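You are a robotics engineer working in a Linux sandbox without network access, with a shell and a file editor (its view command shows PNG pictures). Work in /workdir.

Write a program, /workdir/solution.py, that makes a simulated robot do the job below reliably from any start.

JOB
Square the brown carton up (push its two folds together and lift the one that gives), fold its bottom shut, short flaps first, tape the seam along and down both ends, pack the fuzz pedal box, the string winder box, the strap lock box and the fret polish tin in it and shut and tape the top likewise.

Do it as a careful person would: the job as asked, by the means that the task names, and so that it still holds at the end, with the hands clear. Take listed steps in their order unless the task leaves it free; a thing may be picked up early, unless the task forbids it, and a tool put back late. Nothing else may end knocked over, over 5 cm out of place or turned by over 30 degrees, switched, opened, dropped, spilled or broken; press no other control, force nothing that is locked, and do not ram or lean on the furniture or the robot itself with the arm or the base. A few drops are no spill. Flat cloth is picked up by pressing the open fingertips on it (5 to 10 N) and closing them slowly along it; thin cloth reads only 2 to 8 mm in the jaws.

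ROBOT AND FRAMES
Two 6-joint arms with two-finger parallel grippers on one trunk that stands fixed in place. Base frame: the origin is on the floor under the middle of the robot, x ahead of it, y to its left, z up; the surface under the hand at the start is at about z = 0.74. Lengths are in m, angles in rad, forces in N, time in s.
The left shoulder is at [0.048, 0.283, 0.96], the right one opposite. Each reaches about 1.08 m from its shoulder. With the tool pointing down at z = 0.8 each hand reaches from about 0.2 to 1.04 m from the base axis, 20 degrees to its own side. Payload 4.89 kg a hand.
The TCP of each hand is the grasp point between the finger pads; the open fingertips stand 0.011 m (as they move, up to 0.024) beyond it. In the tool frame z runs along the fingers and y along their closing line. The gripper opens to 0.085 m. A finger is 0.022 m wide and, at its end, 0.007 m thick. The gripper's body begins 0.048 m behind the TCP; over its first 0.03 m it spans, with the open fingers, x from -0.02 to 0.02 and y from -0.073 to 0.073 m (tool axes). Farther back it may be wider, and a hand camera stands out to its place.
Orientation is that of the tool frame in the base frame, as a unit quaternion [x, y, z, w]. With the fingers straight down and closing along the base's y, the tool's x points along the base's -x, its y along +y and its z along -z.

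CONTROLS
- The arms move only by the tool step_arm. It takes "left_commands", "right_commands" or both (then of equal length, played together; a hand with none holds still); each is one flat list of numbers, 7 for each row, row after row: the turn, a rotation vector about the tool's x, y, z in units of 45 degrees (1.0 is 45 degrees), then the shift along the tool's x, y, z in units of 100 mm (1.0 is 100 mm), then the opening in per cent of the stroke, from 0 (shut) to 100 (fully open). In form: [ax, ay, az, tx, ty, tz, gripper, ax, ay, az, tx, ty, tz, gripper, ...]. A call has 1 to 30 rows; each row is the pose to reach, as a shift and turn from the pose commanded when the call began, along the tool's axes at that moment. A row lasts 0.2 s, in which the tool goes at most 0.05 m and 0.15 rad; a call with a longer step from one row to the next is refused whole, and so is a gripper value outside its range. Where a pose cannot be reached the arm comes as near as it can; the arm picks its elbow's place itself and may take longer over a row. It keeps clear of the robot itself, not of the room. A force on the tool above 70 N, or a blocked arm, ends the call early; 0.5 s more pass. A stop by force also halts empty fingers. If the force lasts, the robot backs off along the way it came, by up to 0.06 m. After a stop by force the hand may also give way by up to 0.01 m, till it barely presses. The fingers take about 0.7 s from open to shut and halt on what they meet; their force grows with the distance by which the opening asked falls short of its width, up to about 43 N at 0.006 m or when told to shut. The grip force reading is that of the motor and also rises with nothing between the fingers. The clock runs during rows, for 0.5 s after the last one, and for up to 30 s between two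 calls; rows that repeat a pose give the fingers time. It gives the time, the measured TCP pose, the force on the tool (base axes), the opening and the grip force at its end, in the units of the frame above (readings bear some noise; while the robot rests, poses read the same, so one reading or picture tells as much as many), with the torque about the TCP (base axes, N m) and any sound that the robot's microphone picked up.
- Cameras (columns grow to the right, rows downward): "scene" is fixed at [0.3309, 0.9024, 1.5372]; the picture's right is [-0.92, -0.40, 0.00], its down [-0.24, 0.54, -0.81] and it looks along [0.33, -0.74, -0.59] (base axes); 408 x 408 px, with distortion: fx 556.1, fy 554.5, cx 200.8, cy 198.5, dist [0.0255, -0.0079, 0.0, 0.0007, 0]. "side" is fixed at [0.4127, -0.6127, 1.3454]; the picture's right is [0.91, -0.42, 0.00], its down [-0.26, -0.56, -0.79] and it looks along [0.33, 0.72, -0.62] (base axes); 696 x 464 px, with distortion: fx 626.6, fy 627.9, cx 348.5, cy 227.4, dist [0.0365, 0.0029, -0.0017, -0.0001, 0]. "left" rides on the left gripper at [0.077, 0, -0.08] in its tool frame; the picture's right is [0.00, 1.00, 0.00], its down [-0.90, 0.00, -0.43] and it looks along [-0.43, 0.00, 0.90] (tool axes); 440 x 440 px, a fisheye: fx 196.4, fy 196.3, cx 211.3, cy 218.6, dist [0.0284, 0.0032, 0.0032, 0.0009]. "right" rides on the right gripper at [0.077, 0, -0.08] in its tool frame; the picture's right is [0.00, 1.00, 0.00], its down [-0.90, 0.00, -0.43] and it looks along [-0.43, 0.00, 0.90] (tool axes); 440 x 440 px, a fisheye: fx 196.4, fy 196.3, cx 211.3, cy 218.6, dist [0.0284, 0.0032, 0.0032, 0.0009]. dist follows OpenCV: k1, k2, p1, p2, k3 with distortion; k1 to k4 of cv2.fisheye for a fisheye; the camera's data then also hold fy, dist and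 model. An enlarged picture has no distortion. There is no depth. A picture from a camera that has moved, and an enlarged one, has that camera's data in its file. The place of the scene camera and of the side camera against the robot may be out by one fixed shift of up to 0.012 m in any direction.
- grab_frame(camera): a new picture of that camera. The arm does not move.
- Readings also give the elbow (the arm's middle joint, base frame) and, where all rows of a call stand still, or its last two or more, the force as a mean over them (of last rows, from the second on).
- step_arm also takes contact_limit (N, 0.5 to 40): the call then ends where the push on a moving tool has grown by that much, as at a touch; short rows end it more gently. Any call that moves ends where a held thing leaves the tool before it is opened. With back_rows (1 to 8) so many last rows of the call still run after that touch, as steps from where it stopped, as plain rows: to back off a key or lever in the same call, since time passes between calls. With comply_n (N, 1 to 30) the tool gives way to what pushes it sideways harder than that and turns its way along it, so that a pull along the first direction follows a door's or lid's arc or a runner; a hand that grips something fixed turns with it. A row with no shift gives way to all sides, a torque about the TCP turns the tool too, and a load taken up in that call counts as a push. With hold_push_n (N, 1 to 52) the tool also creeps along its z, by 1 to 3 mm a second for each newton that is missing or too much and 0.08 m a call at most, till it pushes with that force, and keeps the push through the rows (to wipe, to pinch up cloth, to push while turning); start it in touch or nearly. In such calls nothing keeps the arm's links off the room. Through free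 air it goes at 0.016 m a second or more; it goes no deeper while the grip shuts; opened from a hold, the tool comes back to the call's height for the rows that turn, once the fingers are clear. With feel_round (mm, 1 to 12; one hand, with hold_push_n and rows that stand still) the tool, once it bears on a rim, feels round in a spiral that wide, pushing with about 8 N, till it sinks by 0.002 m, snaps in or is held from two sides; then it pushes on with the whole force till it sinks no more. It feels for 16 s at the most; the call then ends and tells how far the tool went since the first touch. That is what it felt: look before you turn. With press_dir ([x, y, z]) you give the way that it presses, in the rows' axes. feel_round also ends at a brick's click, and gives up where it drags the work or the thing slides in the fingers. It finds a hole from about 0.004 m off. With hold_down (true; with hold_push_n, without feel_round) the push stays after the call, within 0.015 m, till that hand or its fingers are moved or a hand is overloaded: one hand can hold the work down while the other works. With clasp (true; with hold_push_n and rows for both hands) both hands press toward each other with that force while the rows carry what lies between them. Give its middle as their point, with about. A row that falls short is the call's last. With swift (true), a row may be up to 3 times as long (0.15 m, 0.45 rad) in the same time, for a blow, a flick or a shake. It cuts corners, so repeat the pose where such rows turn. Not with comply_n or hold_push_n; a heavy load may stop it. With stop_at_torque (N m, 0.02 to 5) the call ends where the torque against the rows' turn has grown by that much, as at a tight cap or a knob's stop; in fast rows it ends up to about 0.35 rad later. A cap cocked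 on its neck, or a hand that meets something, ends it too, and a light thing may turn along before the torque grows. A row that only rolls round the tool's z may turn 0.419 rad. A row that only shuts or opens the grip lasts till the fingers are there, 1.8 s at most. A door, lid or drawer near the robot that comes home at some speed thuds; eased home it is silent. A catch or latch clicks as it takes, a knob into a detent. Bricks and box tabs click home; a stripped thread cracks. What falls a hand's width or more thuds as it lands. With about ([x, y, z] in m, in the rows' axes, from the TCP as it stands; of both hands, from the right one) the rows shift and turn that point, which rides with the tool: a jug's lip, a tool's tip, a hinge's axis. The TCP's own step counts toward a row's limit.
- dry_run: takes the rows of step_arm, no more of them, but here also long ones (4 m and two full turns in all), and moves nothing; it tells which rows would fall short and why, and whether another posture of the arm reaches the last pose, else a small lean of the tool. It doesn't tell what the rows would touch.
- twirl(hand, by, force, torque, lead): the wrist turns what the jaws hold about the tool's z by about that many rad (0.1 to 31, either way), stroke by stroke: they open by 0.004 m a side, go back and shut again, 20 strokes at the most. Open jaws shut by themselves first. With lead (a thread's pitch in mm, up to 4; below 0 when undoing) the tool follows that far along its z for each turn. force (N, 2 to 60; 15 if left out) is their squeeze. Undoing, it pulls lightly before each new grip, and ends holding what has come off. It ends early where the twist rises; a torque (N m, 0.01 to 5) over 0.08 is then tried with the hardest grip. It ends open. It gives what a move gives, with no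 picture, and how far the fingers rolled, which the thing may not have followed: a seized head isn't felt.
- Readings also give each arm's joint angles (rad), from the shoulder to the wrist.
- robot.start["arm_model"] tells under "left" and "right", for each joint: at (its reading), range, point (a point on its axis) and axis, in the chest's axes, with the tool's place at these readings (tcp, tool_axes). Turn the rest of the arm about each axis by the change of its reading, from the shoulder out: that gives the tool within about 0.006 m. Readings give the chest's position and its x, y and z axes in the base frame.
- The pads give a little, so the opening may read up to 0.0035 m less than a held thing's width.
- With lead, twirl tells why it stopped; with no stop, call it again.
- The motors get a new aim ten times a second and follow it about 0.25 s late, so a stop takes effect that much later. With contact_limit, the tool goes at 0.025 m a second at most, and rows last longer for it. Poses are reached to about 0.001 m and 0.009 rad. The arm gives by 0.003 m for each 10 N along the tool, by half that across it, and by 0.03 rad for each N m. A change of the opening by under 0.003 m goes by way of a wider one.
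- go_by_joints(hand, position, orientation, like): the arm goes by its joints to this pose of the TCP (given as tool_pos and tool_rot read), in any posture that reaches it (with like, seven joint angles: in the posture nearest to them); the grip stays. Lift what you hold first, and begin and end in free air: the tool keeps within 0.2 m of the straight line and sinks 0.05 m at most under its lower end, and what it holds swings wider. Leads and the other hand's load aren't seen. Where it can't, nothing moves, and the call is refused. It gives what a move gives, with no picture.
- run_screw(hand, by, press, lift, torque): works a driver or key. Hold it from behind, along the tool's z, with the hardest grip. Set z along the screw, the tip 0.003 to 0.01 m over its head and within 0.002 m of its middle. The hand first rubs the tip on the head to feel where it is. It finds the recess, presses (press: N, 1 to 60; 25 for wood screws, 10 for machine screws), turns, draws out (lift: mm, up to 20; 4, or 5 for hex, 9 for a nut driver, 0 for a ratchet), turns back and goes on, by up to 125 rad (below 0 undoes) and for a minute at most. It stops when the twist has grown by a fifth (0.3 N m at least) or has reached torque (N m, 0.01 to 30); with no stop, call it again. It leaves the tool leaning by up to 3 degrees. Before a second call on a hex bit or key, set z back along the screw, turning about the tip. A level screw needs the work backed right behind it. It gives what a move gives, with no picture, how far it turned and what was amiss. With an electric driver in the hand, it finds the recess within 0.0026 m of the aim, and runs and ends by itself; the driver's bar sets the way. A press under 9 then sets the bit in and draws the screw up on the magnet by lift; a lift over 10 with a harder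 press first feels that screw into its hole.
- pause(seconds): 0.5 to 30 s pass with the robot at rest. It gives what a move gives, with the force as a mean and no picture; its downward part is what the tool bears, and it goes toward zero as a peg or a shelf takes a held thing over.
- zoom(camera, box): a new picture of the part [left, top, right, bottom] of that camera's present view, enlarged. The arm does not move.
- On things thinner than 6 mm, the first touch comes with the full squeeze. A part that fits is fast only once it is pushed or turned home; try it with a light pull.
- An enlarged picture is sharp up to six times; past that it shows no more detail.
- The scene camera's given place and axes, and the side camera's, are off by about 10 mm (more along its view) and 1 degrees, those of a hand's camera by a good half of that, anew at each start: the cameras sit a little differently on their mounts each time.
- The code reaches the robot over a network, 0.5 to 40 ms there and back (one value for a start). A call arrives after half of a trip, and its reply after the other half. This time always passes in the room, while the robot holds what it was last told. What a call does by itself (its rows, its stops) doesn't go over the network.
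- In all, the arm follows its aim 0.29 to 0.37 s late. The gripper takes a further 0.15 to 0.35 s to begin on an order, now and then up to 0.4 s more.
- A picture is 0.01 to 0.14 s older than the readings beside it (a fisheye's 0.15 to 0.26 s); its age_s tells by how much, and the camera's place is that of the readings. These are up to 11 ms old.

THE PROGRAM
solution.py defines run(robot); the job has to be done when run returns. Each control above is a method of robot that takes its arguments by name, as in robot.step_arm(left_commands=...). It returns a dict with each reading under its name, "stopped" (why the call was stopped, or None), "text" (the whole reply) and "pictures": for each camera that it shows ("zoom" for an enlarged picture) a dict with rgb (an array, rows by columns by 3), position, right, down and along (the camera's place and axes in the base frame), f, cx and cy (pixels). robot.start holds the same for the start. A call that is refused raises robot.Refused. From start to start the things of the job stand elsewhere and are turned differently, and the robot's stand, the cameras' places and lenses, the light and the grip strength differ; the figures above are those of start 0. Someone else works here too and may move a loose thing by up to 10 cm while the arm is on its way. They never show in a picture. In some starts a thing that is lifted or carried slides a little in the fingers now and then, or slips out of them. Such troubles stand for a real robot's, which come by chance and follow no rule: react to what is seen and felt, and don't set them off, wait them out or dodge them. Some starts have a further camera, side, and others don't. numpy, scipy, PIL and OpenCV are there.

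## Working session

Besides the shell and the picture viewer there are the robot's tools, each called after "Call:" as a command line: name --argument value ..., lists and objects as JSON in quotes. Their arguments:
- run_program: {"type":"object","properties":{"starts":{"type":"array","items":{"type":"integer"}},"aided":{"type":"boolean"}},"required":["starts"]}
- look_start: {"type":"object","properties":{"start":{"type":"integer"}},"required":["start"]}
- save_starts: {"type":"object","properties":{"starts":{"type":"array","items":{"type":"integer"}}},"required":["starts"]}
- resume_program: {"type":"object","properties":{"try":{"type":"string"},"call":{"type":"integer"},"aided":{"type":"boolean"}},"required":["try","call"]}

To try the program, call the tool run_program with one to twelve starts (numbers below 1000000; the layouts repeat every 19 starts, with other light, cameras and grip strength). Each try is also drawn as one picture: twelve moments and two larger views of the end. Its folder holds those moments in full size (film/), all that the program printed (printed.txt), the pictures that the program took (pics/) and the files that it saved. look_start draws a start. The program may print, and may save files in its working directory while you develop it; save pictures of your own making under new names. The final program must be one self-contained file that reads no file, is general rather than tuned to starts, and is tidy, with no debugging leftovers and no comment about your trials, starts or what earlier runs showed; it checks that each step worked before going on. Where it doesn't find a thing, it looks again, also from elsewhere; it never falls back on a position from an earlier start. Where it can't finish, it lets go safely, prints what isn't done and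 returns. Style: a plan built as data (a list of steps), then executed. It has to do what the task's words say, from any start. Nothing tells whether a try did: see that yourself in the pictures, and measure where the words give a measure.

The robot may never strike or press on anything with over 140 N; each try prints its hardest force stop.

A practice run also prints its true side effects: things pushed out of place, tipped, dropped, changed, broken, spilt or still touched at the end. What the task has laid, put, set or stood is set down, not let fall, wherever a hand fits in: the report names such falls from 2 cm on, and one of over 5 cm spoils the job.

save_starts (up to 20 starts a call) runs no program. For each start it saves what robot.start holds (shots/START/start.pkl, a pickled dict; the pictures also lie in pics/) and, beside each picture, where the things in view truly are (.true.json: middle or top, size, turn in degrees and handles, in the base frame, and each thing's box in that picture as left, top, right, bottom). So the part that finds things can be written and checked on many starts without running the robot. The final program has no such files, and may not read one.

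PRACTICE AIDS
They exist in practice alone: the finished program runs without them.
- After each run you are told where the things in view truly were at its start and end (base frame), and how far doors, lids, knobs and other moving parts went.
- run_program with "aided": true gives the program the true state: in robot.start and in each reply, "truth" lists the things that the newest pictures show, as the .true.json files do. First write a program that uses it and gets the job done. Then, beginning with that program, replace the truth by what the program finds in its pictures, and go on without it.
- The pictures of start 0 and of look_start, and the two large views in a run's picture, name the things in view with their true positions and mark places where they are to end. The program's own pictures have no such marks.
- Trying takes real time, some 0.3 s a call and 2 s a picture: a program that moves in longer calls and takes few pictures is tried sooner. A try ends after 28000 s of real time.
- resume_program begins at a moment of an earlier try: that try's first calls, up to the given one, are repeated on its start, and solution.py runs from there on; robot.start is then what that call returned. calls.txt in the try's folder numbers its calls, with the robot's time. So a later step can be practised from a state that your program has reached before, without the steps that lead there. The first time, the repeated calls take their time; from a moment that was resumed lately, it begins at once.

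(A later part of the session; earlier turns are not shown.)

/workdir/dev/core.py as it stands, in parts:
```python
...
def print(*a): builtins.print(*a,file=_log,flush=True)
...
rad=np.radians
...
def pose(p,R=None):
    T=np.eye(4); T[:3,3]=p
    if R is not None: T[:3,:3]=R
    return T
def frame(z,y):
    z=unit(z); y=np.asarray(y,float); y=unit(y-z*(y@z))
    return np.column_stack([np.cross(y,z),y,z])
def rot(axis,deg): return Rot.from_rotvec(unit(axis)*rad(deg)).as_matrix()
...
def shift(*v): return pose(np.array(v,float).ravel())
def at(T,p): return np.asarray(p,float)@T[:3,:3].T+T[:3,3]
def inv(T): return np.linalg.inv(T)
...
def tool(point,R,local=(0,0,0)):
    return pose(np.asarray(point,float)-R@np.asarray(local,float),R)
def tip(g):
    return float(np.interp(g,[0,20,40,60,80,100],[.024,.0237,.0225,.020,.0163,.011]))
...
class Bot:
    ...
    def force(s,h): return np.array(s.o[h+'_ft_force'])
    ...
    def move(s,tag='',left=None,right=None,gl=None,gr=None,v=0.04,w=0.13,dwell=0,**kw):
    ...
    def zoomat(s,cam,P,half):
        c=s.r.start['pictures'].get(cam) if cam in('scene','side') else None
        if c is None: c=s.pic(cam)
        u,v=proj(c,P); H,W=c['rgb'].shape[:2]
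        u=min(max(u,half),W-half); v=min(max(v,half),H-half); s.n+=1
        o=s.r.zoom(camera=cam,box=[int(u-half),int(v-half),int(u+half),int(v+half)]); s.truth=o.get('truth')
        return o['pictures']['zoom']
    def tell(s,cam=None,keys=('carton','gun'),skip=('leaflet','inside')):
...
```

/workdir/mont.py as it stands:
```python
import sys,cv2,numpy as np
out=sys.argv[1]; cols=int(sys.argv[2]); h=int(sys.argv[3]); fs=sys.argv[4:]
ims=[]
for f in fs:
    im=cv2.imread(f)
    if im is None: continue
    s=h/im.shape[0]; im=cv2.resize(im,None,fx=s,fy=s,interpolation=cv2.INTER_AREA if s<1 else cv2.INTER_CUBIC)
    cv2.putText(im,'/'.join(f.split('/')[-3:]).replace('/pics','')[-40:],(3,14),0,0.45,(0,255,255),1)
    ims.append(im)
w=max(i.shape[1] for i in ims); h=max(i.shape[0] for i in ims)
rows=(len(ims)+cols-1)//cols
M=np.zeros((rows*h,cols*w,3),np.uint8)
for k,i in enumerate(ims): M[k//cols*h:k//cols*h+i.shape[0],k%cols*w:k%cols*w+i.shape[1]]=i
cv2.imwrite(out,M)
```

Call:
run_program --starts '[0]' --aided true

```text
start 0: the program ran to its end; ended at 44 s after 21 calls; force stops 0; side effects: gear carton left is still touched; picture: runs/005_start0/film.png
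truly, at the start (base frame, m): brown carton middle [0.763, -0.03, 0.742], turned -90.0 degrees; fuzz pedal box middle [0.68, 0.146, 0.761], turned -159.0 degrees; brown carton inside top [0.718, -0.03, 0.813], turned -90.0 degrees; string winder box middle [0.904, 0.191, 0.755], turned -164.0 degrees; strap lock box middle [0.656, 0.241, 0.753], turned -92.0 degrees; fret polish tin middle [0.8, 0.198, 0.755], turned -60.0 degrees; bridge saddle middle [0.54, 0.355, 0.749], turned -90.0 degrees; brown carton back bottom flap middle [0.677, -0.17, 0.751], turned to 0.0 degrees (shut 90.0, open 0.0); bass knob middle [0.596, 0.355, 0.749], turned -90.0 degrees; brown carton right bottom flap middle [0.681, -0.2, 0.744], turned to -0.0 degrees (shut 90.0, open 0.0); brown carton back wall middle [0.763, -0.17, 0.751], turned to 178.0 degrees (shut 90.0, open 0.0); brown carton right wall middle [0.763, -0.2, 0.744], turned to 2.0 degrees (shut 90.0, open 0.0); bridge saddle middle [0.54, 0.41, 0.749], turned -90.0 degrees; bridge thumb nut middle [0.596, 0.41, 0.75], turned -90.0 degrees; bass knob middle [0.652, 0.41, 0.749], turned -90.0 degrees; red tape gun middle [0.809, -0.373, 0.769], turned 5.0 degrees
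truly, at the end (base frame, m): brown carton middle [0.763, 0.004, 0.742], turned -90.0 degrees; fuzz pedal box middle [0.68, 0.149, 0.761], turned -162.0 degrees; brown carton inside top [0.719, 0.004, 0.813], turned -90.0 degrees; string winder box middle [0.904, 0.191, 0.755], turned -164.0 degrees; strap lock box middle [0.656, 0.241, 0.753], turned -92.0 degrees; fret polish tin middle [0.8, 0.198, 0.755], turned -60.0 degrees; brown carton left wall middle [0.764, 0.034, 0.748], turned to 2.0 degrees (shut 90.0, open 0.0); brown carton right wall middle [0.762, -0.166, 0.744], turned to 2.0 degrees (shut 90.0, open 0.0); brown carton left top flap middle [0.846, 0.034, 0.748], turned to 0.0 degrees (shut 90.0, open 0.0); brown carton back wall middle [0.762, -0.136, 0.751], turned to 178.0 degrees (shut 90.0, open 0.0); brown carton left bottom flap middle [0.681, 0.035, 0.748], turned to 0.1 degrees (shut 90.0, open 0.0); brown carton front top flap middle [0.85, 0.003, 0.742], turned to 0.0 degrees (shut 90.0, open 0.0); brown carton right top flap middle [0.845, -0.167, 0.744], turned to 0.2 degrees (shut 90.0, open 0.0); brown carton front bottom flap middle [0.677, 0.005, 0.742], turned to 0.0 degrees (shut 90.0, open 0.0); brown carton right bottom flap middle [0.68, -0.165, 0.744], turned to 0.2 degrees (shut 90.0, open 0.0); brown carton back top flap middle [0.849, -0.136, 0.75], turned to 0.2 degrees (shut 90.0, open 0.0)
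truly, parts that move: brown carton back bottom flap turns from 90 (shut) to 0 (open) degrees: 0 at the start, 0 to 0.2 on the way, 0.2 at the end; brown carton right bottom flap turns from 90 (shut) to 0 (open) degrees: -0 at the start, -0 to 0.2 on the way, 0.2 at the end; brown carton back wall turns from 90 (shut) to 0 (open) degrees: 178 at the start, 178 to 178 on the way, 178 at the end; brown carton right wall turns from 90 (shut) to 0 (open) degrees: 2 at the start, 2 to 2 on the way, 2 at the end; brown carton left wall turns from 90 (shut) to 0 (open) degrees: 2 at the start, 2 to 2.1 on the way, 2 at the end; brown carton right top flap turns from 90 (shut) to 0 (open) degrees: -0 at the start, -0 to 0.2 on the way, 0.2 at the end; brown carton left top flap turns from 90 (shut) to 0 (open) degrees: 0 at the start, 0 to 0 on the way, 0 at the end; brown carton left bottom flap turns from 90 (shut) to 0 (open) degrees: 0 at the start, 0 to 0.1 on the way, 0.1 at the end
```

```bash
cd /workdir; d=$(./show . 4 330); cat $d/log.txt || find $d -name log.txt
```

```text
[1] over t2.3  l:(764,103,864) e2.6/0.5 F(1.0,-0.5,-0.5) M(0.01,-0.04,0.00) g0 r:(762,-248,889) e1.2/0.3 F(0.7,-0.7,-0.4) M(0.00,0.00,-0.01) g85 
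[2] down t4.2  l:(763,105,766) e1.5/0.3 F(-0.3,-0.5,-0.8) M(0.00,-0.01,0.02) g0 r:(762,-249,774) e1.5/0.2 F(0.3,0.3,-0.1) M(-0.03,0.00,-0.02) g85 
[3] in t5.9  l:(764,87,765) e1.1/0.3 F(0.7,-0.9,-0.1) M(-0.01,-0.07,0.01) g0 
[4] in t9.1  r:(763,-228,772) e17.0/0.7 F(-0.1,-0.4,0.5) M(0.02,0.01,0.03) g85 stopped in row 13 (right hand): the force on the tool changed by as much as was asked; the commanded pose now lies on the row's line, as far along as the tool got
    >> stopped in row 13 (right hand): the force on the tool changed by as much as was asked; the commanded pose now lies on the row's line, as far along as the tool got
   TRUTH C@[0.764, -0.023, 0.742],y-90.0,t0 babo=0 bato=0 baW=178 frto=0 lebo=0 leto=0 leW=2 ribo=-0 rito=-0 riW=2
y0 -0.2322722629607609
[7] lift t10.7  r:(763,-228,787) e1.7/0.2 F(-0.2,-3.9,-0.9) M(-0.10,0.01,-0.02) g85 
   TRUTH C@[0.764, -0.022, 0.746],y-90.0,t2 babo=0 bato=0 baW=178 frto=0 lebo=0 leto=0 leW=2 ribo=-0 rito=-0 riW=2
[9] lift t13.0  r:(764,-213,846) e4.8/0.4 F(0.0,-9.9,2.0) M(-0.38,0.04,0.06) g85 
   TRUTH C@[0.765, -0.011, 0.762],y-90.0,t12 babo=0 bato=0 baW=178 frto=0 lebo=0 leto=0 leW=2 ribo=-0 rito=-0 riW=2
[11] lift t15.5  r:(764,-178,897) e20.3/2.6 F(0.2,-39.1,12.5) M(-1.61,0.07,-0.04) g85 
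   TRUTH C@[0.766, 0.016, 0.777],y-90.0,t21 babo=0 baW=178 frbo=-0 frto=0 lebo=0 leto=0 leW=2 ribo=-0 rito=-0 riW=2
[12] back t18.6  r:(762,-210,817) e2.1/0.6 F(-0.3,-0.3,1.0) M(0.01,-0.01,0.00) g85 
   TRUTH C@[0.763, 0.004, 0.742],y-90.0,t0 babo=0 baW=178 frbo=0 frto=0 lebo=0 leto=0 leW=2 ribo=0 rito=0 riW=2
[13] lift t22.1  r:(762,-103,901) e3.0/0.5 F(0.5,-0.1,0.5) M(0.00,-0.01,-0.01) g85 
   TRUTH C@[0.763, 0.004, 0.742],y-90.0,t0 babo=0 bato=0 baW=178 frbo=0 frto=0 lebo=0 leto=0 leW=2 ribo=0 riW=2
[15] back t25.2  r:(764,-194,833) e2.7/0.8 F(0.6,0.2,-0.7) M(-0.01,-0.01,0.01) g85 
   TRUTH C@[0.763, 0.004, 0.742],y-90.0,t0 bato=0 baW=178 frbo=0 frto=0 lebo=0 leto=0 leW=2 ribo=0 rito=0 riW=2
   TRUTH C@[0.763, 0.004, 0.742],y-90.0,t0 bato=0 baW=178 frbo=0 frto=0 lebo=0 leto=0 leW=2 ribo=0 rito=0 riW=2
[16] lift t39.6  r:(762,-67,895) e2.5/0.8 F(-0.3,0.3,-1.2) M(-0.04,-0.01,-0.03) g85 
   TRUTH C@[0.763, 0.004, 0.742],y-90.0,t0 babo=0 bato=0 baW=178 frbo=0 frto=0 lebo=0 leto=0 leW=2 ribo=0 riW=2
[19] back t43.5  r:(764,-192,836) e1.8/0.8 F(0.5,0.9,0.3) M(0.01,0.04,0.02) g85 
   TRUTH C@[0.763, 0.004, 0.742],y-90.0,t0 bato=0 baW=178 frbo=0 frto=0 lebo=0 leto=0 leW=2 ribo=0 rito=0 riW=2
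```

View /workdir/v/a.png

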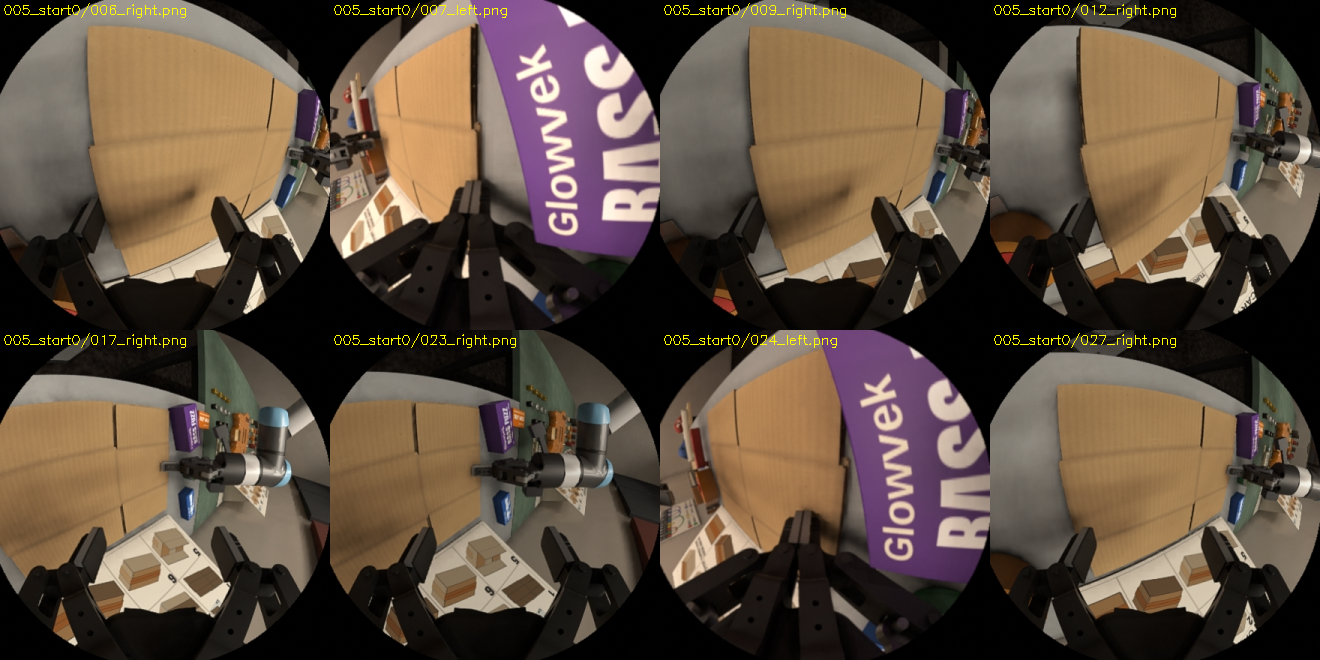

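```bash
cd /workdir; sed -i "s/if s.verbose: print(f\"\[{s.n}\] {tag} t{s.o\['time'\]}\",msg,s.o\['stopped'\] or '')/if s.verbose: print(f\"[{s.n}] {tag}\",msg)/" dev/core.py
cat > dev/e1.py <<'E'
def run(robot):
    b=Bot(robot)
    C=pose([0.763,-0.03,0.74])
    def L(y,z,a=0): return C@tool([0,y,z],frame([0,-np.sin(rad(a)),-np.cos(rad(a))],Y),[0,-0.007,tip(0)])
    def R(y,z,a,g=100):
        Rr=frame([0,np.sin(rad(a)),-np.cos(rad(a))],Y)
        return C@tool([0,y,z],Rr,[0,-0.0425*g/100,tip(g)])
    b.move('over',left=L(0.112,0.1),right=R(-0.252,0.12,20),gl=0)
    b.move('down',left=L(0.112,0.001),right=R(-0.252,0.004,20),v=0.02)
    b.move('in',left=L(0.102,0.001),v=0.004)
    b.move('in',right=R(-0.215,0.004,20),v=0.002,contact_limit=8)
    b.tell('right'); b.zoomat('left',[0.763,0.07,0.745],60)
    y0=at(inv(C)@b.T['right'],[0,-0.0425,tip(100)])[1]; print('y0',y0)
    b.move('push',right=R(y0+0.003,0.004,20),v=0.002);b.tell()
    for k in range(1,9):
        b.move('push',right=R(y0+0.003+0.002*k,0.012,20),v=0.002);b.tell(keys=('wall',))
        if b.force('right')[1]<-50: break
    b.tell('right'); b.zoomat('left',[0.763,0.07,0.745],60); b.zoomat('right',[0.763,-0.27,0.75],60)
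E
./mk dev/e1.py
```

```text
(no output)
```

Call:
run_program --starts '[0]' --aided true

```text
start 0: the program ran to its end; ended at 18 s after 21 calls; force stops 0; side effects: gear carton is still touched; gear carton right is still touched; gear carton left is still touched; picture: runs/006_start0/film.png
truly, at the start (base frame, m): brown carton middle [0.763, -0.03, 0.742], turned -90.0 degrees; fuzz pedal box middle [0.68, 0.146, 0.761], turned -159.0 degrees; brown carton inside top [0.718, -0.03, 0.813], turned -90.0 degrees; string winder box middle [0.904, 0.191, 0.755], turned -164.0 degrees; strap lock box middle [0.656, 0.241, 0.753], turned -92.0 degrees; fret polish tin middle [0.8, 0.198, 0.755], turned -60.0 degrees; bridge saddle middle [0.54, 0.355, 0.749], turned -90.0 degrees; brown carton back bottom flap middle [0.677, -0.17, 0.751], turned to 0.0 degrees (shut 90.0, open 0.0); bass knob middle [0.596, 0.355, 0.749], turned -90.0 degrees; brown carton right bottom flap middle [0.681, -0.2, 0.744], turned to -0.0 degrees (shut 90.0, open 0.0); brown carton back wall middle [0.763, -0.17, 0.751], turned to 178.0 degrees (shut 90.0, open 0.0); brown carton right wall middle [0.763, -0.2, 0.744], turned to 2.0 degrees (shut 90.0, open 0.0); bridge saddle middle [0.54, 0.41, 0.749], turned -90.0 degrees; bridge thumb nut middle [0.596, 0.41, 0.75], turned -90.0 degrees; bass knob middle [0.652, 0.41, 0.749], turned -90.0 degrees; red tape gun middle [0.809, -0.373, 0.769], turned 5.0 degrees
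truly, at the end (base frame, m): brown carton middle [0.764, -0.015, 0.744], turned -90.0 degrees; fuzz pedal box middle [0.68, 0.146, 0.761], turned -159.0 degrees; brown carton inside top [0.72, -0.013, 0.816], turned -90.0 degrees; string winder box middle [0.904, 0.191, 0.755], turned -164.0 degrees; strap lock box middle [0.656, 0.241, 0.753], turned -92.0 degrees; fret polish tin middle [0.8, 0.198, 0.755], turned -60.0 degrees; brown carton right wall middle [0.764, -0.185, 0.751], turned to 2.0 degrees (shut 90.0, open 0.0); brown carton back wall middle [0.764, -0.154, 0.756], turned to 177.9 degrees (shut 90.0, open 0.0); brown carton left wall middle [0.764, 0.016, 0.75], turned to 2.0 degrees (shut 90.0, open 0.0); brown carton right top flap middle [0.847, -0.185, 0.751], turned to -0.0 degrees (shut 90.0, open 0.0); brown carton right bottom flap middle [0.682, -0.184, 0.751], turned to -0.0 degrees (shut 90.0, open 0.0); brown carton back top flap middle [0.85, -0.154, 0.756], turned to 0.0 degrees (shut 90.0, open 0.0); brown carton back bottom flap middle [0.678, -0.154, 0.756], turned to 0.0 degrees (shut 90.0, open 0.0); brown carton left top flap middle [0.847, 0.016, 0.75], turned to 0.0 degrees (shut 90.0, open 0.0); brown carton left bottom flap middle [0.682, 0.016, 0.75], turned to 0.0 degrees (shut 90.0, open 0.0); brown carton front top flap middle [0.851, -0.015, 0.744], turned to 0.0 degrees (shut 90.0, open 0.0)
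truly, parts that move: brown carton back bottom flap turns from 90 (shut) to 0 (open) degrees: 0 at the start, 0 to 0 on the way, 0 at the end; brown carton right bottom flap turns from 90 (shut) to 0 (open) degrees: -0 at the start, -0 to -0 on the way, -0 at the end; brown carton back wall turns from 90 (shut) to 0 (open) degrees: 178 at the start, 177.9 to 178 on the way, 177.9 at the end; brown carton right wall turns from 90 (shut) to 0 (open) degrees: 2 at the start, 2 to 2 on the way, 2 at the end; brown carton left wall turns from 90 (shut) to 0 (open) degrees: 2 at the start, 2 to 2 on the way, 2 at the end; brown carton left top flap turns from 90 (shut) to 0 (open) degrees: 0 at the start, 0 to 0 on the way, 0 at the end; brown carton left bottom flap turns from 90 (shut) to 0 (open) degrees: 0 at the start, 0 to 0 on the way, 0 at the end; brown carton right top flap turns from 90 (shut) to 0 (open) degrees: -0 at the start, -0 to -0 on the way, -0 at the end
```

```bash
cd /workdir; d=$(./show zoom 4 330); cat $d/log.txt
```

```text
[1] over  l:(765,87,865) e3.1/0.1 F(0.0,0.2,-0.2) M(0.06,0.00,-0.03) g0 r:(762,-246,886) e1.3/0.4 F(-0.1,0.0,0.2) M(0.04,-0.03,-0.01) g85
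[2] down  l:(764,88,766) e1.5/0.2 F(0.8,1.0,0.3) M(-0.01,-0.02,-0.03) g0 r:(762,-246,770) e1.8/0.2 F(0.1,0.2,-0.2) M(0.01,0.01,0.00) g85
[3] in  l:(763,79,765) e0.6/0.1 F(-0.1,0.3,0.8) M(0.03,-0.05,-0.01) g0
[4] in  r:(763,-226,769) e17.2/0.7 F(-0.3,-0.4,-0.1) M(0.00,0.00,0.01) g85
    >> stopped in row 14 (right hand): the force on the tool changed by as much as was asked; the commanded pose now lies on the row's line, as far along as the tool got
   TRUTH C@[0.763, -0.023, 0.742],y-90.0,t0 babo=0 bato=0 baW=178 frto=0 lebo=0 leto=0 leW=2 ribo=-0 rito=-0 riW=2
y0 -0.23245916219271687
[8] push  r:(763,-225,769) e1.7/0.2 F(-0.8,-4.9,1.2) M(-0.18,-0.05,-0.03) g85
   TRUTH C@[0.763, -0.022, 0.742],y-90.0,t0 babo=0 bato=0 baW=178 frto=0 lebo=0 leto=0 leW=2 ribo=-0 rito=-0 riW=2
[9] push  r:(763,-224,775) e2.7/0.2 F(-0.4,-7.0,-0.4) M(-0.13,-0.03,-0.01) g86
   TRUTH baW=178 leW=2 riW=2
[10] push  r:(764,-222,777) e2.9/0.2 F(-0.7,-8.9,0.0) M(-0.20,-0.04,0.00) g86
   TRUTH baW=178 leW=2 riW=2
[11] push  r:(764,-221,777) e3.9/0.1 F(0.8,-12.4,0.3) M(-0.24,-0.03,0.00) g86
   TRUTH baW=178 leW=2 riW=2
[12] push  r:(764,-220,777) e4.8/0.2 F(0.5,-14.2,-0.3) M(-0.34,0.02,-0.01) g86
   TRUTH baW=178 leW=2 riW=2
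[13] push  r:(764,-219,777) e5.8/0.4 F(-0.5,-16.3,-0.1) M(-0.35,-0.01,0.00) g86
   TRUTH baW=178 leW=2 riW=2
[14] push  r:(764,-218,778) e7.3/0.3 F(0.3,-16.1,0.3) M(-0.44,0.01,0.01) g86
   TRUTH baW=178 leW=2 riW=2
[15] push  r:(764,-217,777) e8.2/0.5 F(-0.2,-20.5,-0.1) M(-0.51,0.01,0.08) g86
   TRUTH baW=178 leW=2 riW=2
[16] push  r:(764,-216,777) e9.3/0.6 F(-0.8,-22.7,0.4) M(-0.52,0.04,0.02) g86
   TRUTH baW=178 leW=2 riW=2
   TRUTH C@[0.764, -0.015, 0.744],y-90.0,t1 babo=0 bato=0 baW=178 frto=0 lebo=0 leto=0 leW=2 ribo=-0 rito=-0 riW=2
```

View /workdir/v/a.png

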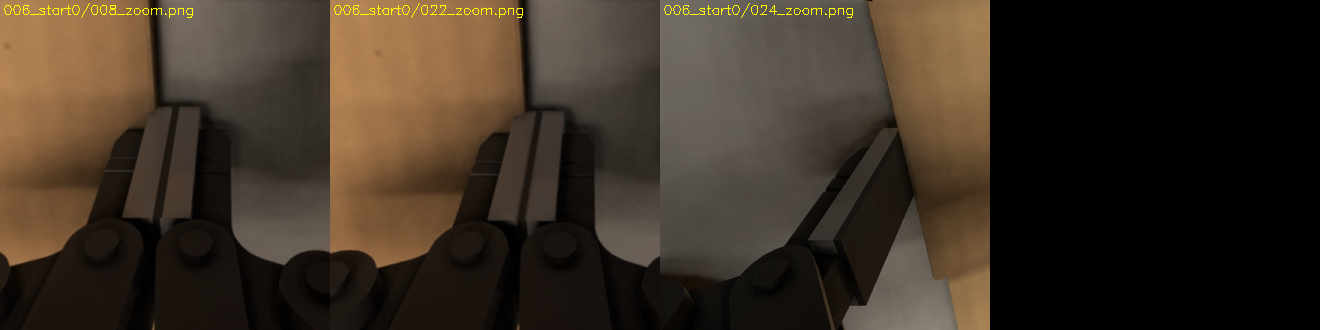

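```bash
cd /workdir; cat > dev/e1.py <<'E'
def run(robot):
    b=Bot(robot,dict(left=0,right=100))
    C=pose([0.763,-0.03,0.74])
    def L(y,z,a=0): return C@tool([0,y,z],frame([0,-np.sin(rad(a)),-np.cos(rad(a))],Y),[0,-0.007,tip(0)])
    def R(y,z,a,g=100):
        Rr=frame([0,np.sin(rad(a)),-np.cos(rad(a))],Y)
        return C@tool([0,y,z],Rr,[0,-0.0425*g/100,tip(g)])
    y0=-0.23246
    b.T['right']=R(y0+0.019,0.012,20); b.T['left']=L(0.102,0.001)
    for k in range(1,10):
        b.move('push',left=L(0.102-0.002*k,0.001),right=R(y0+0.019+0.002*k,0.012,20),v=0.002);b.tell(keys=('wall',))
        if b.force('right')[1]<-58: break
    b.tell('right'); b.zoomat('left',[0.763,0.07,0.745],60); b.zoomat('right',[0.763,-0.27,0.75],60)
E
./mk dev/e1.py
```

```text
(no output)
```

Call:
resume_program --try "006_start0" --call 17 --aided true

```text
start 0: the program ran to its end; ended at 25 s after 13 calls; force stops 0; side effects: gear carton is still touched; gear carton right is still touched; gear carton left is still touched; picture: runs/007_start0/film.png
truly, at the start (base frame, m): brown carton middle [0.763, -0.03, 0.742], turned -90.0 degrees; fuzz pedal box middle [0.68, 0.146, 0.761], turned -159.0 degrees; brown carton inside top [0.718, -0.03, 0.813], turned -90.0 degrees; string winder box middle [0.904, 0.191, 0.755], turned -164.0 degrees; strap lock box middle [0.656, 0.241, 0.753], turned -92.0 degrees; fret polish tin middle [0.8, 0.198, 0.755], turned -60.0 degrees; bridge saddle middle [0.54, 0.355, 0.749], turned -90.0 degrees; brown carton back bottom flap middle [0.677, -0.17, 0.751], turned to 0.0 degrees (shut 90.0, open 0.0); bass knob middle [0.596, 0.355, 0.749], turned -90.0 degrees; brown carton right bottom flap middle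 [0.681, -0.2, 0.744], turned to -0.0 degrees (shut 90.0, open 0.0); brown carton back wall middle [0.763, -0.17, 0.751], turned to 178.0 degrees (shut 90.0, open 0.0); brown carton right wall middle [0.763, -0.2, 0.744], turned to 2.0 degrees (shut 90.0, open 0.0); bridge saddle middle [0.54, 0.41, 0.749], turned -90.0 degrees; bridge thumb nut middle [0.596, 0.41, 0.75], turned -90.0 degrees; bass knob middle [0.652, 0.41, 0.749], turned -90.0 degrees; red tape gun middle [0.809, -0.373, 0.769], turned 5.0 degrees
truly, at the end (base frame, m): brown carton middle [0.766, -0.014, 0.742], turned -90.0 degrees; fuzz pedal box middle [0.68, 0.146, 0.761], turned -159.0 degrees; brown carton inside top [0.721, -0.014, 0.813], turned -90.0 degrees; string winder box middle [0.904, 0.191, 0.755], turned -164.0 degrees; strap lock box middle [0.656, 0.241, 0.753], turned -92.0 degrees; fret polish tin middle [0.8, 0.198, 0.755], turned -60.0 degrees; brown carton right wall middle [0.765, -0.184, 0.75], turned to 7.1 degrees (shut 90.0, open 0.0); brown carton back wall middle [0.765, -0.153, 0.763], turned to 172.9 degrees (shut 90.0, open 0.0); brown carton left wall middle [0.766, 0.017, 0.754], turned to 7.2 degrees (shut 90.0, open 0.0); brown carton right top flap middle [0.847, -0.184, 0.75], turned to -0.0 degrees (shut 90.0, open 0.0); brown carton right bottom flap middle [0.682, -0.183, 0.75], turned to -0.0 degrees (shut 90.0, open 0.0); brown carton back top flap middle [0.851, -0.153, 0.763], turned to 0.0 degrees (shut 90.0, open 0.0); brown carton back bottom flap middle [0.679, -0.152, 0.763], turned to 0.0 degrees (shut 90.0, open 0.0); brown carton left top flap middle [0.849, 0.017, 0.754], turned to 0.0 degrees (shut 90.0, open 0.0); brown carton left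 bottom flap middle [0.684, 0.017, 0.754], turned to 0.0 degrees (shut 90.0, open 0.0); brown carton front top flap middle [0.852, -0.014, 0.742], turned to 0.0 degrees (shut 90.0, open 0.0)
truly, parts that move: brown carton back bottom flap turns from 90 (shut) to 0 (open) degrees: 0 at the start, 0 to 0 on the way, 0 at the end; brown carton right bottom flap turns from 90 (shut) to 0 (open) degrees: -0 at the start, -0 to -0 on the way, -0 at the end; brown carton back wall turns from 90 (shut) to 0 (open) degrees: 178 at the start, 172.9 to 178 on the way, 172.9 at the end; brown carton right wall turns from 90 (shut) to 0 (open) degrees: 2 at the start, 2 to 7.1 on the way, 7.1 at the end; brown carton left wall turns from 90 (shut) to 0 (open) degrees: 2 at the start, 2 to 7.2 on the way, 7.2 at the end; brown carton left top flap turns from 90 (shut) to 0 (open) degrees: 0 at the start, 0 to 0 on the way, 0 at the end; brown carton left bottom flap turns from 90 (shut) to 0 (open) degrees: 0 at the start, 0 to 0 on the way, 0 at the end; brown carton right top flap turns from 90 (shut) to 0 (open) degrees: -0 at the start, -0 to -0 on the way, -0 at the end
```

```bash
cd /workdir; d=$(./show zoom 4 330); cat $d/log.txt
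```

```text
[1] push  l:(765,90,766) e12.8/1.7 F(-0.6,25.9,3.1) M(0.53,0.02,-0.04) g0 r:(764,-216,778) e10.7/0.8 F(-0.3,-27.8,0.4) M(-0.65,-0.06,0.04) g86
   TRUTH baW=178 leW=2 riW=2
[2] push  l:(765,89,767) e14.0/1.9 F(-1.5,29.7,3.8) M(0.65,0.02,-0.06) g0 r:(764,-215,778) e12.1/1.1 F(0.6,-30.6,-0.2) M(-0.73,-0.02,0.08) g86
   TRUTH baW=178 leW=2 riW=2
[3] push  l:(765,88,767) e15.7/2.1 F(-0.2,33.8,1.5) M(0.70,0.01,-0.02) g0 r:(765,-215,777) e14.1/1.3 F(0.2,-34.2,0.7) M(-0.80,0.00,0.10) g86
   TRUTH baW=178 leW=2 riW=2
[4] push  l:(765,88,767) e17.6/2.6 F(-0.7,38.4,3.3) M(0.81,0.04,-0.07) g0 r:(765,-215,777) e15.8/1.5 F(-0.6,-40.2,0.5) M(-0.90,-0.05,0.13) g86
   TRUTH baW=178 leW=2 riW=2
[5] push  l:(767,88,767) e19.8/2.9 F(-2.4,45.6,3.8) M(0.94,0.01,-0.11) g0 r:(765,-214,778) e17.3/2.0 F(0.1,-46.1,1.1) M(-1.07,-0.02,0.11) g86
   TRUTH baW=178 leW=2 riW=2
[6] push  l:(767,88,767) e21.5/3.2 F(1.9,50.4,4.8) M(1.12,0.00,-0.13) g0 r:(764,-214,778) e19.1/2.1 F(-0.6,-49.2,0.3) M(-1.11,0.01,0.07) g86
   TRUTH baW=178 leW=2 riW=2
[7] push  l:(767,88,767) e23.3/3.3 F(-0.5,54.4,6.5) M(1.15,-0.02,-0.20) g0 r:(764,-214,778) e21.0/2.4 F(0.4,-55.1,1.1) M(-1.21,-0.01,0.10) g86
   TRUTH baW=178 leW=2 riW=2
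[8] push  l:(767,88,767) e25.1/3.7 F(-1.0,60.4,5.2) M(1.22,0.00,-0.21) g0 r:(765,-214,779) e22.6/2.9 F(-1.1,-59.2,5.3) M(-1.43,0.03,0.12) g86
   TRUTH baW=173 leW=7 riW=7
   TRUTH C@[0.766, -0.014, 0.742],y-90.0,t0 babo=0 bato=0 baW=173 frto=0 lebo=0 leto=0 leW=7 ribo=-0 rito=-0 riW=7
```

```bash
cd /workdir; cat > dev/e1.py <<'E'
def run(robot):
    b=Bot(robot)
    tr={t['name']:t for t in robot.start['truth']}
    c=tr['brown carton inside']; 
    C=pose([c['top'][0],c['top'][1],0.74],rot(Z,c['yaw']+90))@shift(0.045,0,0)
    aL,aR={-0.03:(0,0),-0.08:(-15,-10),-0.13:(0,-10)}[c['top'][1]]
    print(aL,aR)
    def L(y,z,a=0): return C@tool([0,y,z],frame([0,-np.sin(rad(a)),-np.cos(rad(a))],Y),[0,-0.007,tip(0)])
    def R(y,z,a,g=0):
        Rr=frame([0,np.sin(rad(a)),-np.cos(rad(a))],Y)
        return C@tool([0,y,z],Rr,[0,0.007,tip(g)])
    zl=0.001+max(0,-0.014*np.sin(rad(aL)))*0; zr=0.002
    b.move('over',left=L(0.112,0.1,aL),right=R(-0.252,0.12,aR),gl=0,gr=0)
    b.move('down',left=L(0.112,zl,aL),right=R(-0.252,zr,aR),v=0.02)
    b.move('in',left=L(0.095,zl,aL),right=R(-0.235,zr,aR),v=0.003)
    b.tell('right')
    for k in range(1,14):
        b.move('push',left=L(0.095-0.002*k,zl,aL),right=R(-0.235+0.002*k,zr+0.012,aR),v=0.004);b.tell(keys=('right wall',))
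        if b.force('right')[1]<-58 or [t for t in b.o['truth'] if 'wall' in t['name'] and 4<t['now']<176]: break
    b.zoomat('left',at(C,[0,0.1,0.005]),60); b.zoomat('right',at(C,[0,-0.24,0.015]),60)
E
./mk dev/e1.py
```

```text
(no output)
```

Call:
run_program --starts '[0,5,9]' --aided true

```text
start 0: the program ran to its end; ended at 17 s after 18 calls; force stops 0; side effects: gear carton is still touched; gear carton left is still touched; gear carton back is still touched; picture: runs/008_start0/film.png
truly, at the start (base frame, m): brown carton middle [0.763, -0.03, 0.742], turned -90.0 degrees; fuzz pedal box middle [0.68, 0.146, 0.761], turned -159.0 degrees; brown carton inside top [0.718, -0.03, 0.813], turned -90.0 degrees; string winder box middle [0.904, 0.191, 0.755], turned -164.0 degrees; strap lock box middle [0.656, 0.241, 0.753], turned -92.0 degrees; fret polish tin middle [0.8, 0.198, 0.755], turned -60.0 degrees; bridge saddle middle [0.54, 0.355, 0.749], turned -90.0 degrees; brown carton back bottom flap middle [0.677, -0.17, 0.751], turned to 0.0 degrees (shut 90.0, open 0.0); bass knob middle [0.596, 0.355, 0.749], turned -90.0 degrees; brown carton right bottom flap middle [0.681, -0.2, 0.744], turned to -0.0 degrees (shut 90.0, open 0.0); brown carton back wall middle [0.763, -0.17, 0.751], turned to 178.0 degrees (shut 90.0, open 0.0); brown carton right wall middle [0.763, -0.2, 0.744], turned to 2.0 degrees (shut 90.0, open 0.0); bridge saddle middle [0.54, 0.41, 0.749], turned -90.0 degrees; bridge thumb nut middle [0.596, 0.41, 0.75], turned -90.0 degrees; bass knob middle [0.652, 0.41, 0.749], turned -90.0 degrees; red tape gun middle [0.809, -0.373, 0.769], turned 5.0 degrees
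truly, at the end (base frame, m): brown carton middle [0.766, -0.026, 0.742], turned -90.0 degrees; fuzz pedal box middle [0.68, 0.146, 0.761], turned -159.0 degrees; brown carton inside top [0.722, -0.026, 0.813], turned -90.0 degrees; string winder box middle [0.904, 0.191, 0.755], turned -164.0 degrees; strap lock box middle [0.656, 0.241, 0.753], turned -92.0 degrees; fret polish tin middle [0.8, 0.198, 0.755], turned -60.0 degrees; brown carton left wall middle [0.766, 0.005, 0.754], turned to 7.3 degrees (shut 90.0, open 0.0); brown carton right wall middle [0.767, -0.196, 0.751], turned to 7.3 degrees (shut 90.0, open 0.0); brown carton left top flap middle [0.849, 0.005, 0.754], turned to -0.0 degrees (shut 90.0, open 0.0); brown carton left bottom flap middle [0.684, 0.004, 0.754], turned to -0.0 degrees (shut 90.0, open 0.0); brown carton back wall middle [0.767, -0.165, 0.763], turned to 172.7 degrees (shut 90.0, open 0.0); red tape gun middle [0.809, -0.373, 0.769], turned 5.0 degrees; brown carton right bottom flap middle [0.684, -0.196, 0.751], turned to -0.0 degrees (shut 90.0, open 0.0); brown carton right top flap middle [0.849, -0.196, 0.751], turned to -0.0 degrees (shut 90.0, open 0.0); brown carton front top flap middle [0.853, -0.026, 0.742], turned to 0.0 degrees (shut 90.0, open 0.0); brown carton front bottom flap middle [0.68, -0.026, 0.742], turned to 0.1 degrees (shut 90.0, open 0.0)
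truly, parts that move: brown carton back bottom flap turns from 90 (shut) to 0 (open) degrees: 0 at the start, 0 to 0 on the way, 0 at the end; brown carton right bottom flap turns from 90 (shut) to 0 (open) degrees: -0 at the start, -0 to -0 on the way, -0 at the end; brown carton back wall turns from 90 (shut) to 0 (open) degrees: 178 at the start, 172.7 to 178 on the way, 172.7 at the end; brown carton right wall turns from 90 (shut) to 0 (open) degrees: 2 at the start, 2 to 7.3 on the way, 7.3 at the end; brown carton left wall turns from 90 (shut) to 0 (open) degrees: 2 at the start, 2 to 7.3 on the way, 7.3 at the end; brown carton left top flap turns from 90 (shut) to 0 (open) degrees: 0 at the start, 0 to 0 on the way, -0 at the end; brown carton left bottom flap turns from 90 (shut) to 0 (open) degrees: 0 at the start, 0 to 0 on the way, -0 at the end; brown carton right top flap turns from 90 (shut) to 0 (open) degrees: -0 at the start, -0 to -0 on the way, -0 at the end

start 5: the program ran to its end; ended at 21 s after 21 calls; force stops 2, the hardest at 72 N; side effects: gear carton left is still touched; picture: runs/008_start5/film.png
truly, at the start (base frame, m): brown carton middle [0.763, -0.08, 0.742], turned -90.0 degrees; fuzz pedal box middle [0.7, 0.09, 0.761], turned 0.0 degrees; brown carton inside top [0.718, -0.08, 0.813], turned -90.0 degrees; string winder box middle [0.897, 0.135, 0.755], turned -77.0 degrees; strap lock box middle [0.703, 0.228, 0.753], turned 76.0 degrees; fret polish tin middle [0.808, 0.146, 0.755], turned -55.0 degrees; brown carton back bottom flap middle [0.677, -0.22, 0.751], turned to 0.0 degrees (shut 90.0, open 0.0); brown carton right bottom flap middle [0.681, -0.25, 0.744], turned to -0.0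 degrees (shut 90.0, open 0.0); brown carton front bottom flap middle [0.677, -0.08, 0.742], turned to 0.0 degrees (shut 90.0, open 0.0); brown carton left bottom flap middle [0.681, -0.05, 0.748], turned to 0.0 degrees (shut 90.0, open 0.0); brown carton back wall middle [0.763, -0.22, 0.751], turned to 178.0 degrees (shut 90.0, open 0.0); bass knob middle [0.596, 0.305, 0.749], turned -90.0 degrees; bridge saddle middle [0.54, 0.305, 0.749], turned -90.0 degrees; brown carton right wall middle [0.763, -0.25, 0.744], turned to 2.0 degrees (shut 90.0, open 0.0); bridge thumb nut middle [0.596, 0.36, 0.75], turned -90.0 degrees; bass knob middle [0.652, 0.36, 0.749], turned -90.0 degrees
truly, at the end (base frame, m): brown carton middle [0.759, -0.095, 0.742], turned -92.0 degrees; fuzz pedal box middle [0.706, 0.034, 0.771], turned 17.0 degrees; brown carton inside top [0.715, -0.093, 0.813], turned -92.0 degrees; string winder box middle [0.897, 0.135, 0.755], turned -77.0 degrees; strap lock box middle [0.703, 0.228, 0.753], turned 76.0 degrees; fret polish tin middle [0.808, 0.146, 0.755], turned -55.0 degrees; brown carton right wall middle [0.754, -0.265, 0.744], turned to 2.0 degrees (shut 90.0, open 0.0); brown carton left wall middle [0.76, -0.065, 0.748], turned to 2.0 degrees (shut 90.0, open 0.0); brown carton back wall middle [0.755, -0.235, 0.751], turned to 178.0 degrees (shut 90.0, open 0.0); brown carton back top flap middle [0.841, -0.237, 0.751], turned to 0.0 degrees (shut 90.0, open 0.0); brown carton left top flap middle [0.843, -0.067, 0.748], turned to 0.0 degrees (shut 90.0, open 0.0); brown carton right bottom flap middle [0.671, -0.262, 0.744], turned to 0.0 degrees (shut 90.0, open 0.0); brown carton left bottom flap middle [0.678, -0.062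, 0.748], turned to 0.3 degrees (shut 90.0, open 0.0); brown carton back bottom flap middle [0.668, -0.232, 0.751], turned to 0.0 degrees (shut 90.0, open 0.0); brown carton front top flap middle [0.845, -0.098, 0.742], turned to 0.0 degrees (shut 90.0, open 0.0); brown carton front bottom flap middle [0.673, -0.092, 0.742], turned to 0.0 degrees (shut 90.0, open 0.0)
truly, parts that move: brown carton back bottom flap turns from 90 (shut) to 0 (open) degrees: 0 at the start, 0 to 0 on the way, 0 at the end; brown carton right bottom flap turns from 90 (shut) to 0 (open) degrees: -0 at the start, -0 to -0 on the way, 0 at the end; brown carton front bottom flap turns from 90 (shut) to 0 (open) degrees: 0 at the start, 0 to 0 on the way, 0 at the end; brown carton left bottom flap turns from 90 (shut) to 0 (open) degrees: 0 at the start, 0 to 0.4 on the way, 0.3 at the end; brown carton back wall turns from 90 (shut) to 0 (open) degrees: 178 at the start, 178 to 178 on the way, 178 at the end; brown carton right wall turns from 90 (shut) to 0 (open) degrees: 2 at the start, 2 to 2 on the way, 2 at the end; brown carton left wall turns from 90 (shut) to 0 (open) degrees: 2 at the start, 2 to 2 on the way, 2 at the end; brown carton left top flap turns from 90 (shut) to 0 (open) degrees: 0 at the start, 0 to 0 on the way, 0 at the end

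start 9: the program ran to its end; ended at 16 s after 16 calls; force stops 0; side effects: gear carton is still touched; gear carton back is still touched; gear carton left is still touched; picture: runs/008_start9/film.png
truly, at the start (base frame, m): brown carton middle [0.763, -0.13, 0.742], turned -90.0 degrees; fuzz pedal box middle [0.708, 0.059, 0.761], turned 159.0 degrees; brown carton inside top [0.718, -0.13, 0.813], turned -90.0 degrees; string winder box middle [0.858, 0.059, 0.755], turned 167.0 degrees; strap lock box middle [0.644, 0.187, 0.753], turned 117.0 degrees; fret polish tin middle [0.834, 0.167, 0.755], turned 97.0 degrees; bass knob middle [0.596, 0.255, 0.749], turned -90.0 degrees; bridge saddle middle [0.54, 0.255, 0.749], turned -90.0 degrees; brown carton back bottom flap middle [0.677, -0.27, 0.751], turned to 0.0 degrees (shut 90.0, open 0.0); brown carton front bottom flap middle [0.677, -0.13, 0.742], turned to 0.0 degrees (shut 90.0, open 0.0); bridge thumb nut middle [0.596, 0.31, 0.75], turned -90.0 degrees; bridge saddle middle [0.54, 0.31, 0.749], turned -90.0 degrees; brown carton left bottom flap middle [0.681, -0.1, 0.748], turned to 0.0 degrees (shut 90.0, open 0.0); bass knob middle [0.652, 0.31, 0.749], turned -90.0 degrees; brown carton right bottom flap middle [0.681, -0.3, 0.744], turned to -0.0 degrees (shut 90.0, open 0.0); bridge thumb nut middle [0.596, 0.365, 0.75], turned -90.0 degrees
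truly, at the end (base frame, m): brown carton middle [0.765, -0.13, 0.742], turned -90.0 degrees; fuzz pedal box middle [0.708, 0.059, 0.761], turned 159.0 degrees; brown carton inside top [0.721, -0.13, 0.813], turned -90.0 degrees; string winder box middle [0.858, 0.059, 0.755], turned 167.0 degrees; strap lock box middle [0.644, 0.187, 0.753], turned 117.0 degrees; fret polish tin middle [0.834, 0.167, 0.755], turned 97.0 degrees; brown carton left wall middle [0.765, -0.1, 0.752], turned to 5.0 degrees (shut 90.0, open 0.0); brown carton right wall middle [0.764, -0.3, 0.748], turned to 5.0 degrees (shut 90.0, open 0.0); brown carton back wall middle [0.764, -0.27, 0.758], turned to 175.1 degrees (shut 90.0, open 0.0); brown carton left top flap middle [0.848, -0.1, 0.752], turned to 0.0 degrees (shut 90.0, open 0.0); brown carton left bottom flap middle [0.683, -0.099, 0.752], turned to 0.0 degrees (shut 90.0, open 0.0); brown carton right top flap middle [0.846, -0.301, 0.748], turned to -0.0 degrees (shut 90.0, open 0.0); brown carton right bottom flap middle [0.681, -0.299, 0.748], turned to -0.0 degrees (shut 90.0, open 0.0); red tape gun middle [0.809, -0.473, 0.769], turned 5.0 degrees; brown carton back top flap middle [0.85, -0.27, 0.758], turned to 0.0 degrees (shut 90.0, open 0.0); brown carton back bottom flap middle [0.678, -0.269, 0.758], turned to 0.0 degrees (shut 90.0, open 0.0)
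truly, parts that move: brown carton back bottom flap turns from 90 (shut) to 0 (open) degrees: 0 at the start, 0 to 0 on the way, 0 at the end; brown carton front bottom flap turns from 90 (shut) to 0 (open) degrees: 0 at the start, 0 to 0 on the way, 0 at the end; brown carton left bottom flap turns from 90 (shut) to 0 (open) degrees: 0 at the start, 0 to 0 on the way, 0 at the end; brown carton right bottom flap turns from 90 (shut) to 0 (open) degrees: -0 at the start, -0 to -0 on the way, -0 at the end; brown carton left wall turns from 90 (shut) to 0 (open) degrees: 2 at the start, 2 to 5 on the way, 5 at the end; brown carton right wall turns from 90 (shut) to 0 (open) degrees: 2 at the start, 2 to 5 on the way, 5 at the end; brown carton left top flap turns from 90 (shut) to 0 (open) degrees: 0 at the start, 0 to 0 on the way, 0 at the end; brown carton back wall turns from 90 (shut) to 0 (open) degrees: 178 at the start, 175.1 to 178 on the way, 175.1 at the end
```

```bash
cd /workdir; for d in $(ls -d runs/* | tail -3); do echo $d; head -1 $d/log.txt; tail -4 $d/log.txt; done; python3 mont.py v/a.png 6 250 $(for d in $(ls -d runs/* | tail -3); do ls $d/pics/*zoom.png; done)
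```

```text
runs/008_start0
0 0
[13] push  l:(766,75,767) e21.7/3.3 F(-4.5,59.0,9.2) M(1.21,-0.01,-0.14) g0 r:(765,-276,780) e21.9/2.7 F(0.0,-57.1,1.9) M(-0.90,0.08,0.12) g0
   TRUTH riW=2
[14] push  l:(766,75,767) e23.4/3.6 F(-1.4,62.9,8.1) M(1.28,0.02,-0.11) g0 r:(766,-275,781) e23.5/2.8 F(-0.5,-60.9,4.8) M(-0.91,0.06,0.19) g0
   TRUTH riW=7
runs/008_start5
-15 -10
   TRUTH riW=2
[17] push  l:(764,-10,771) e5.2/0.2 F(0.2,4.2,8.2) M(0.11,0.01,-0.03) g0 r:(762,-292,779) e0.9/0.2 F(-0.7,-0.3,0.1) M(0.00,-0.02,-0.01) g0
    >> stops so far: 2, the hardest at 72 N
   TRUTH riW=2
runs/008_start9
0 -10
[11] push  l:(766,-28,767) e14.5/2.3 F(-1.8,40.8,7.7) M(0.84,0.09,-0.04) g0 r:(763,-368,780) e14.6/2.2 F(-0.3,-39.0,1.4) M(-0.81,-0.02,-0.02) g0
   TRUTH riW=2
[12] push  l:(766,-28,767) e16.2/2.5 F(-0.5,42.4,8.4) M(0.89,0.10,-0.13) g0 r:(764,-368,780) e16.3/2.6 F(0.5,-44.5,2.9) M(-0.93,0.06,0.02) g0
   TRUTH riW=5
```

View /workdir/v/a.png

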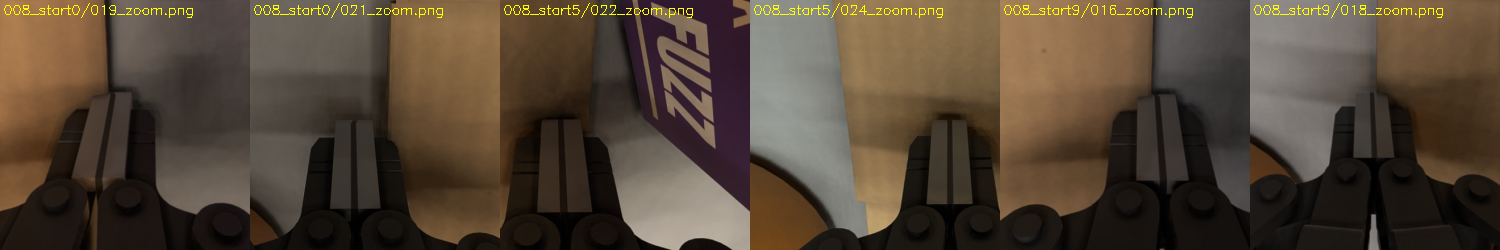

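```bash
cd /workdir; head -12 runs/008_start5/log.txt | cut -c1-420; python3 mont.py v/a.png 3 400 runs/008_start5/film/0[1-3]*.png
```

```text
-15 -10
[1] over  l:(763,32,865) e0.7/0.2 F(-0.3,-0.5,0.4) M(0.01,-0.02,-0.01) g0 r:(763,-335,885) e0.7/0.4 F(0.2,-1.0,0.4) M(-0.01,-0.01,-0.01) g0
[2] down  l:(765,24,805) e39.5/0.2 F(-2.5,-0.6,5.7) M(0.01,0.14,0.02) g0 r:(763,-334,771) e4.2/0.2 F(-0.4,0.2,-0.3) M(-0.03,0.01,0.01) g0
    >> stops so far: 1, the hardest at 72 N
    >> stopped in row 6 (left hand): the force on the tool passed its limit at 72 N (the readings are from after the stop); the commanded pose is now the measured one
[3] in  l:(765,13,791) e25.4/0.4 F(-1.6,0.6,-0.3) M(-0.01,0.03,0.01) g0 r:(763,-323,768) e5.1/0.2 F(-0.6,-1.2,0.8) M(0.00,-0.03,0.04) g0
    >> stops so far: 2, the hardest at 72 N
    >> stopped in row 12 (left hand): the force on the tool passed its limit at 70 N (the readings are from after the stop); the commanded pose is now the measured one
   TRUTH C@[0.762, -0.073, 0.742],y-90.0,t0 babo=0 baW=178 frbo=-0 frto=0 lebo=0 leto=0 leW=2 ribo=0 riW=2 red tape gun@[0.809, -0.423, 0.769],y5.0,t0
[5] push  l:(764,13,771) e5.0/0.2 F(-2.5,1.0,7.3) M(0.06,0.06,0.02) g0 r:(763,-316,779) e0.8/0.2 F(-0.5,-0.7,-0.7) M(-0.03,-0.07,0.02) g0
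    >> stops so far: 2, the hardest at 72 N
   TRUTH riW=2
```

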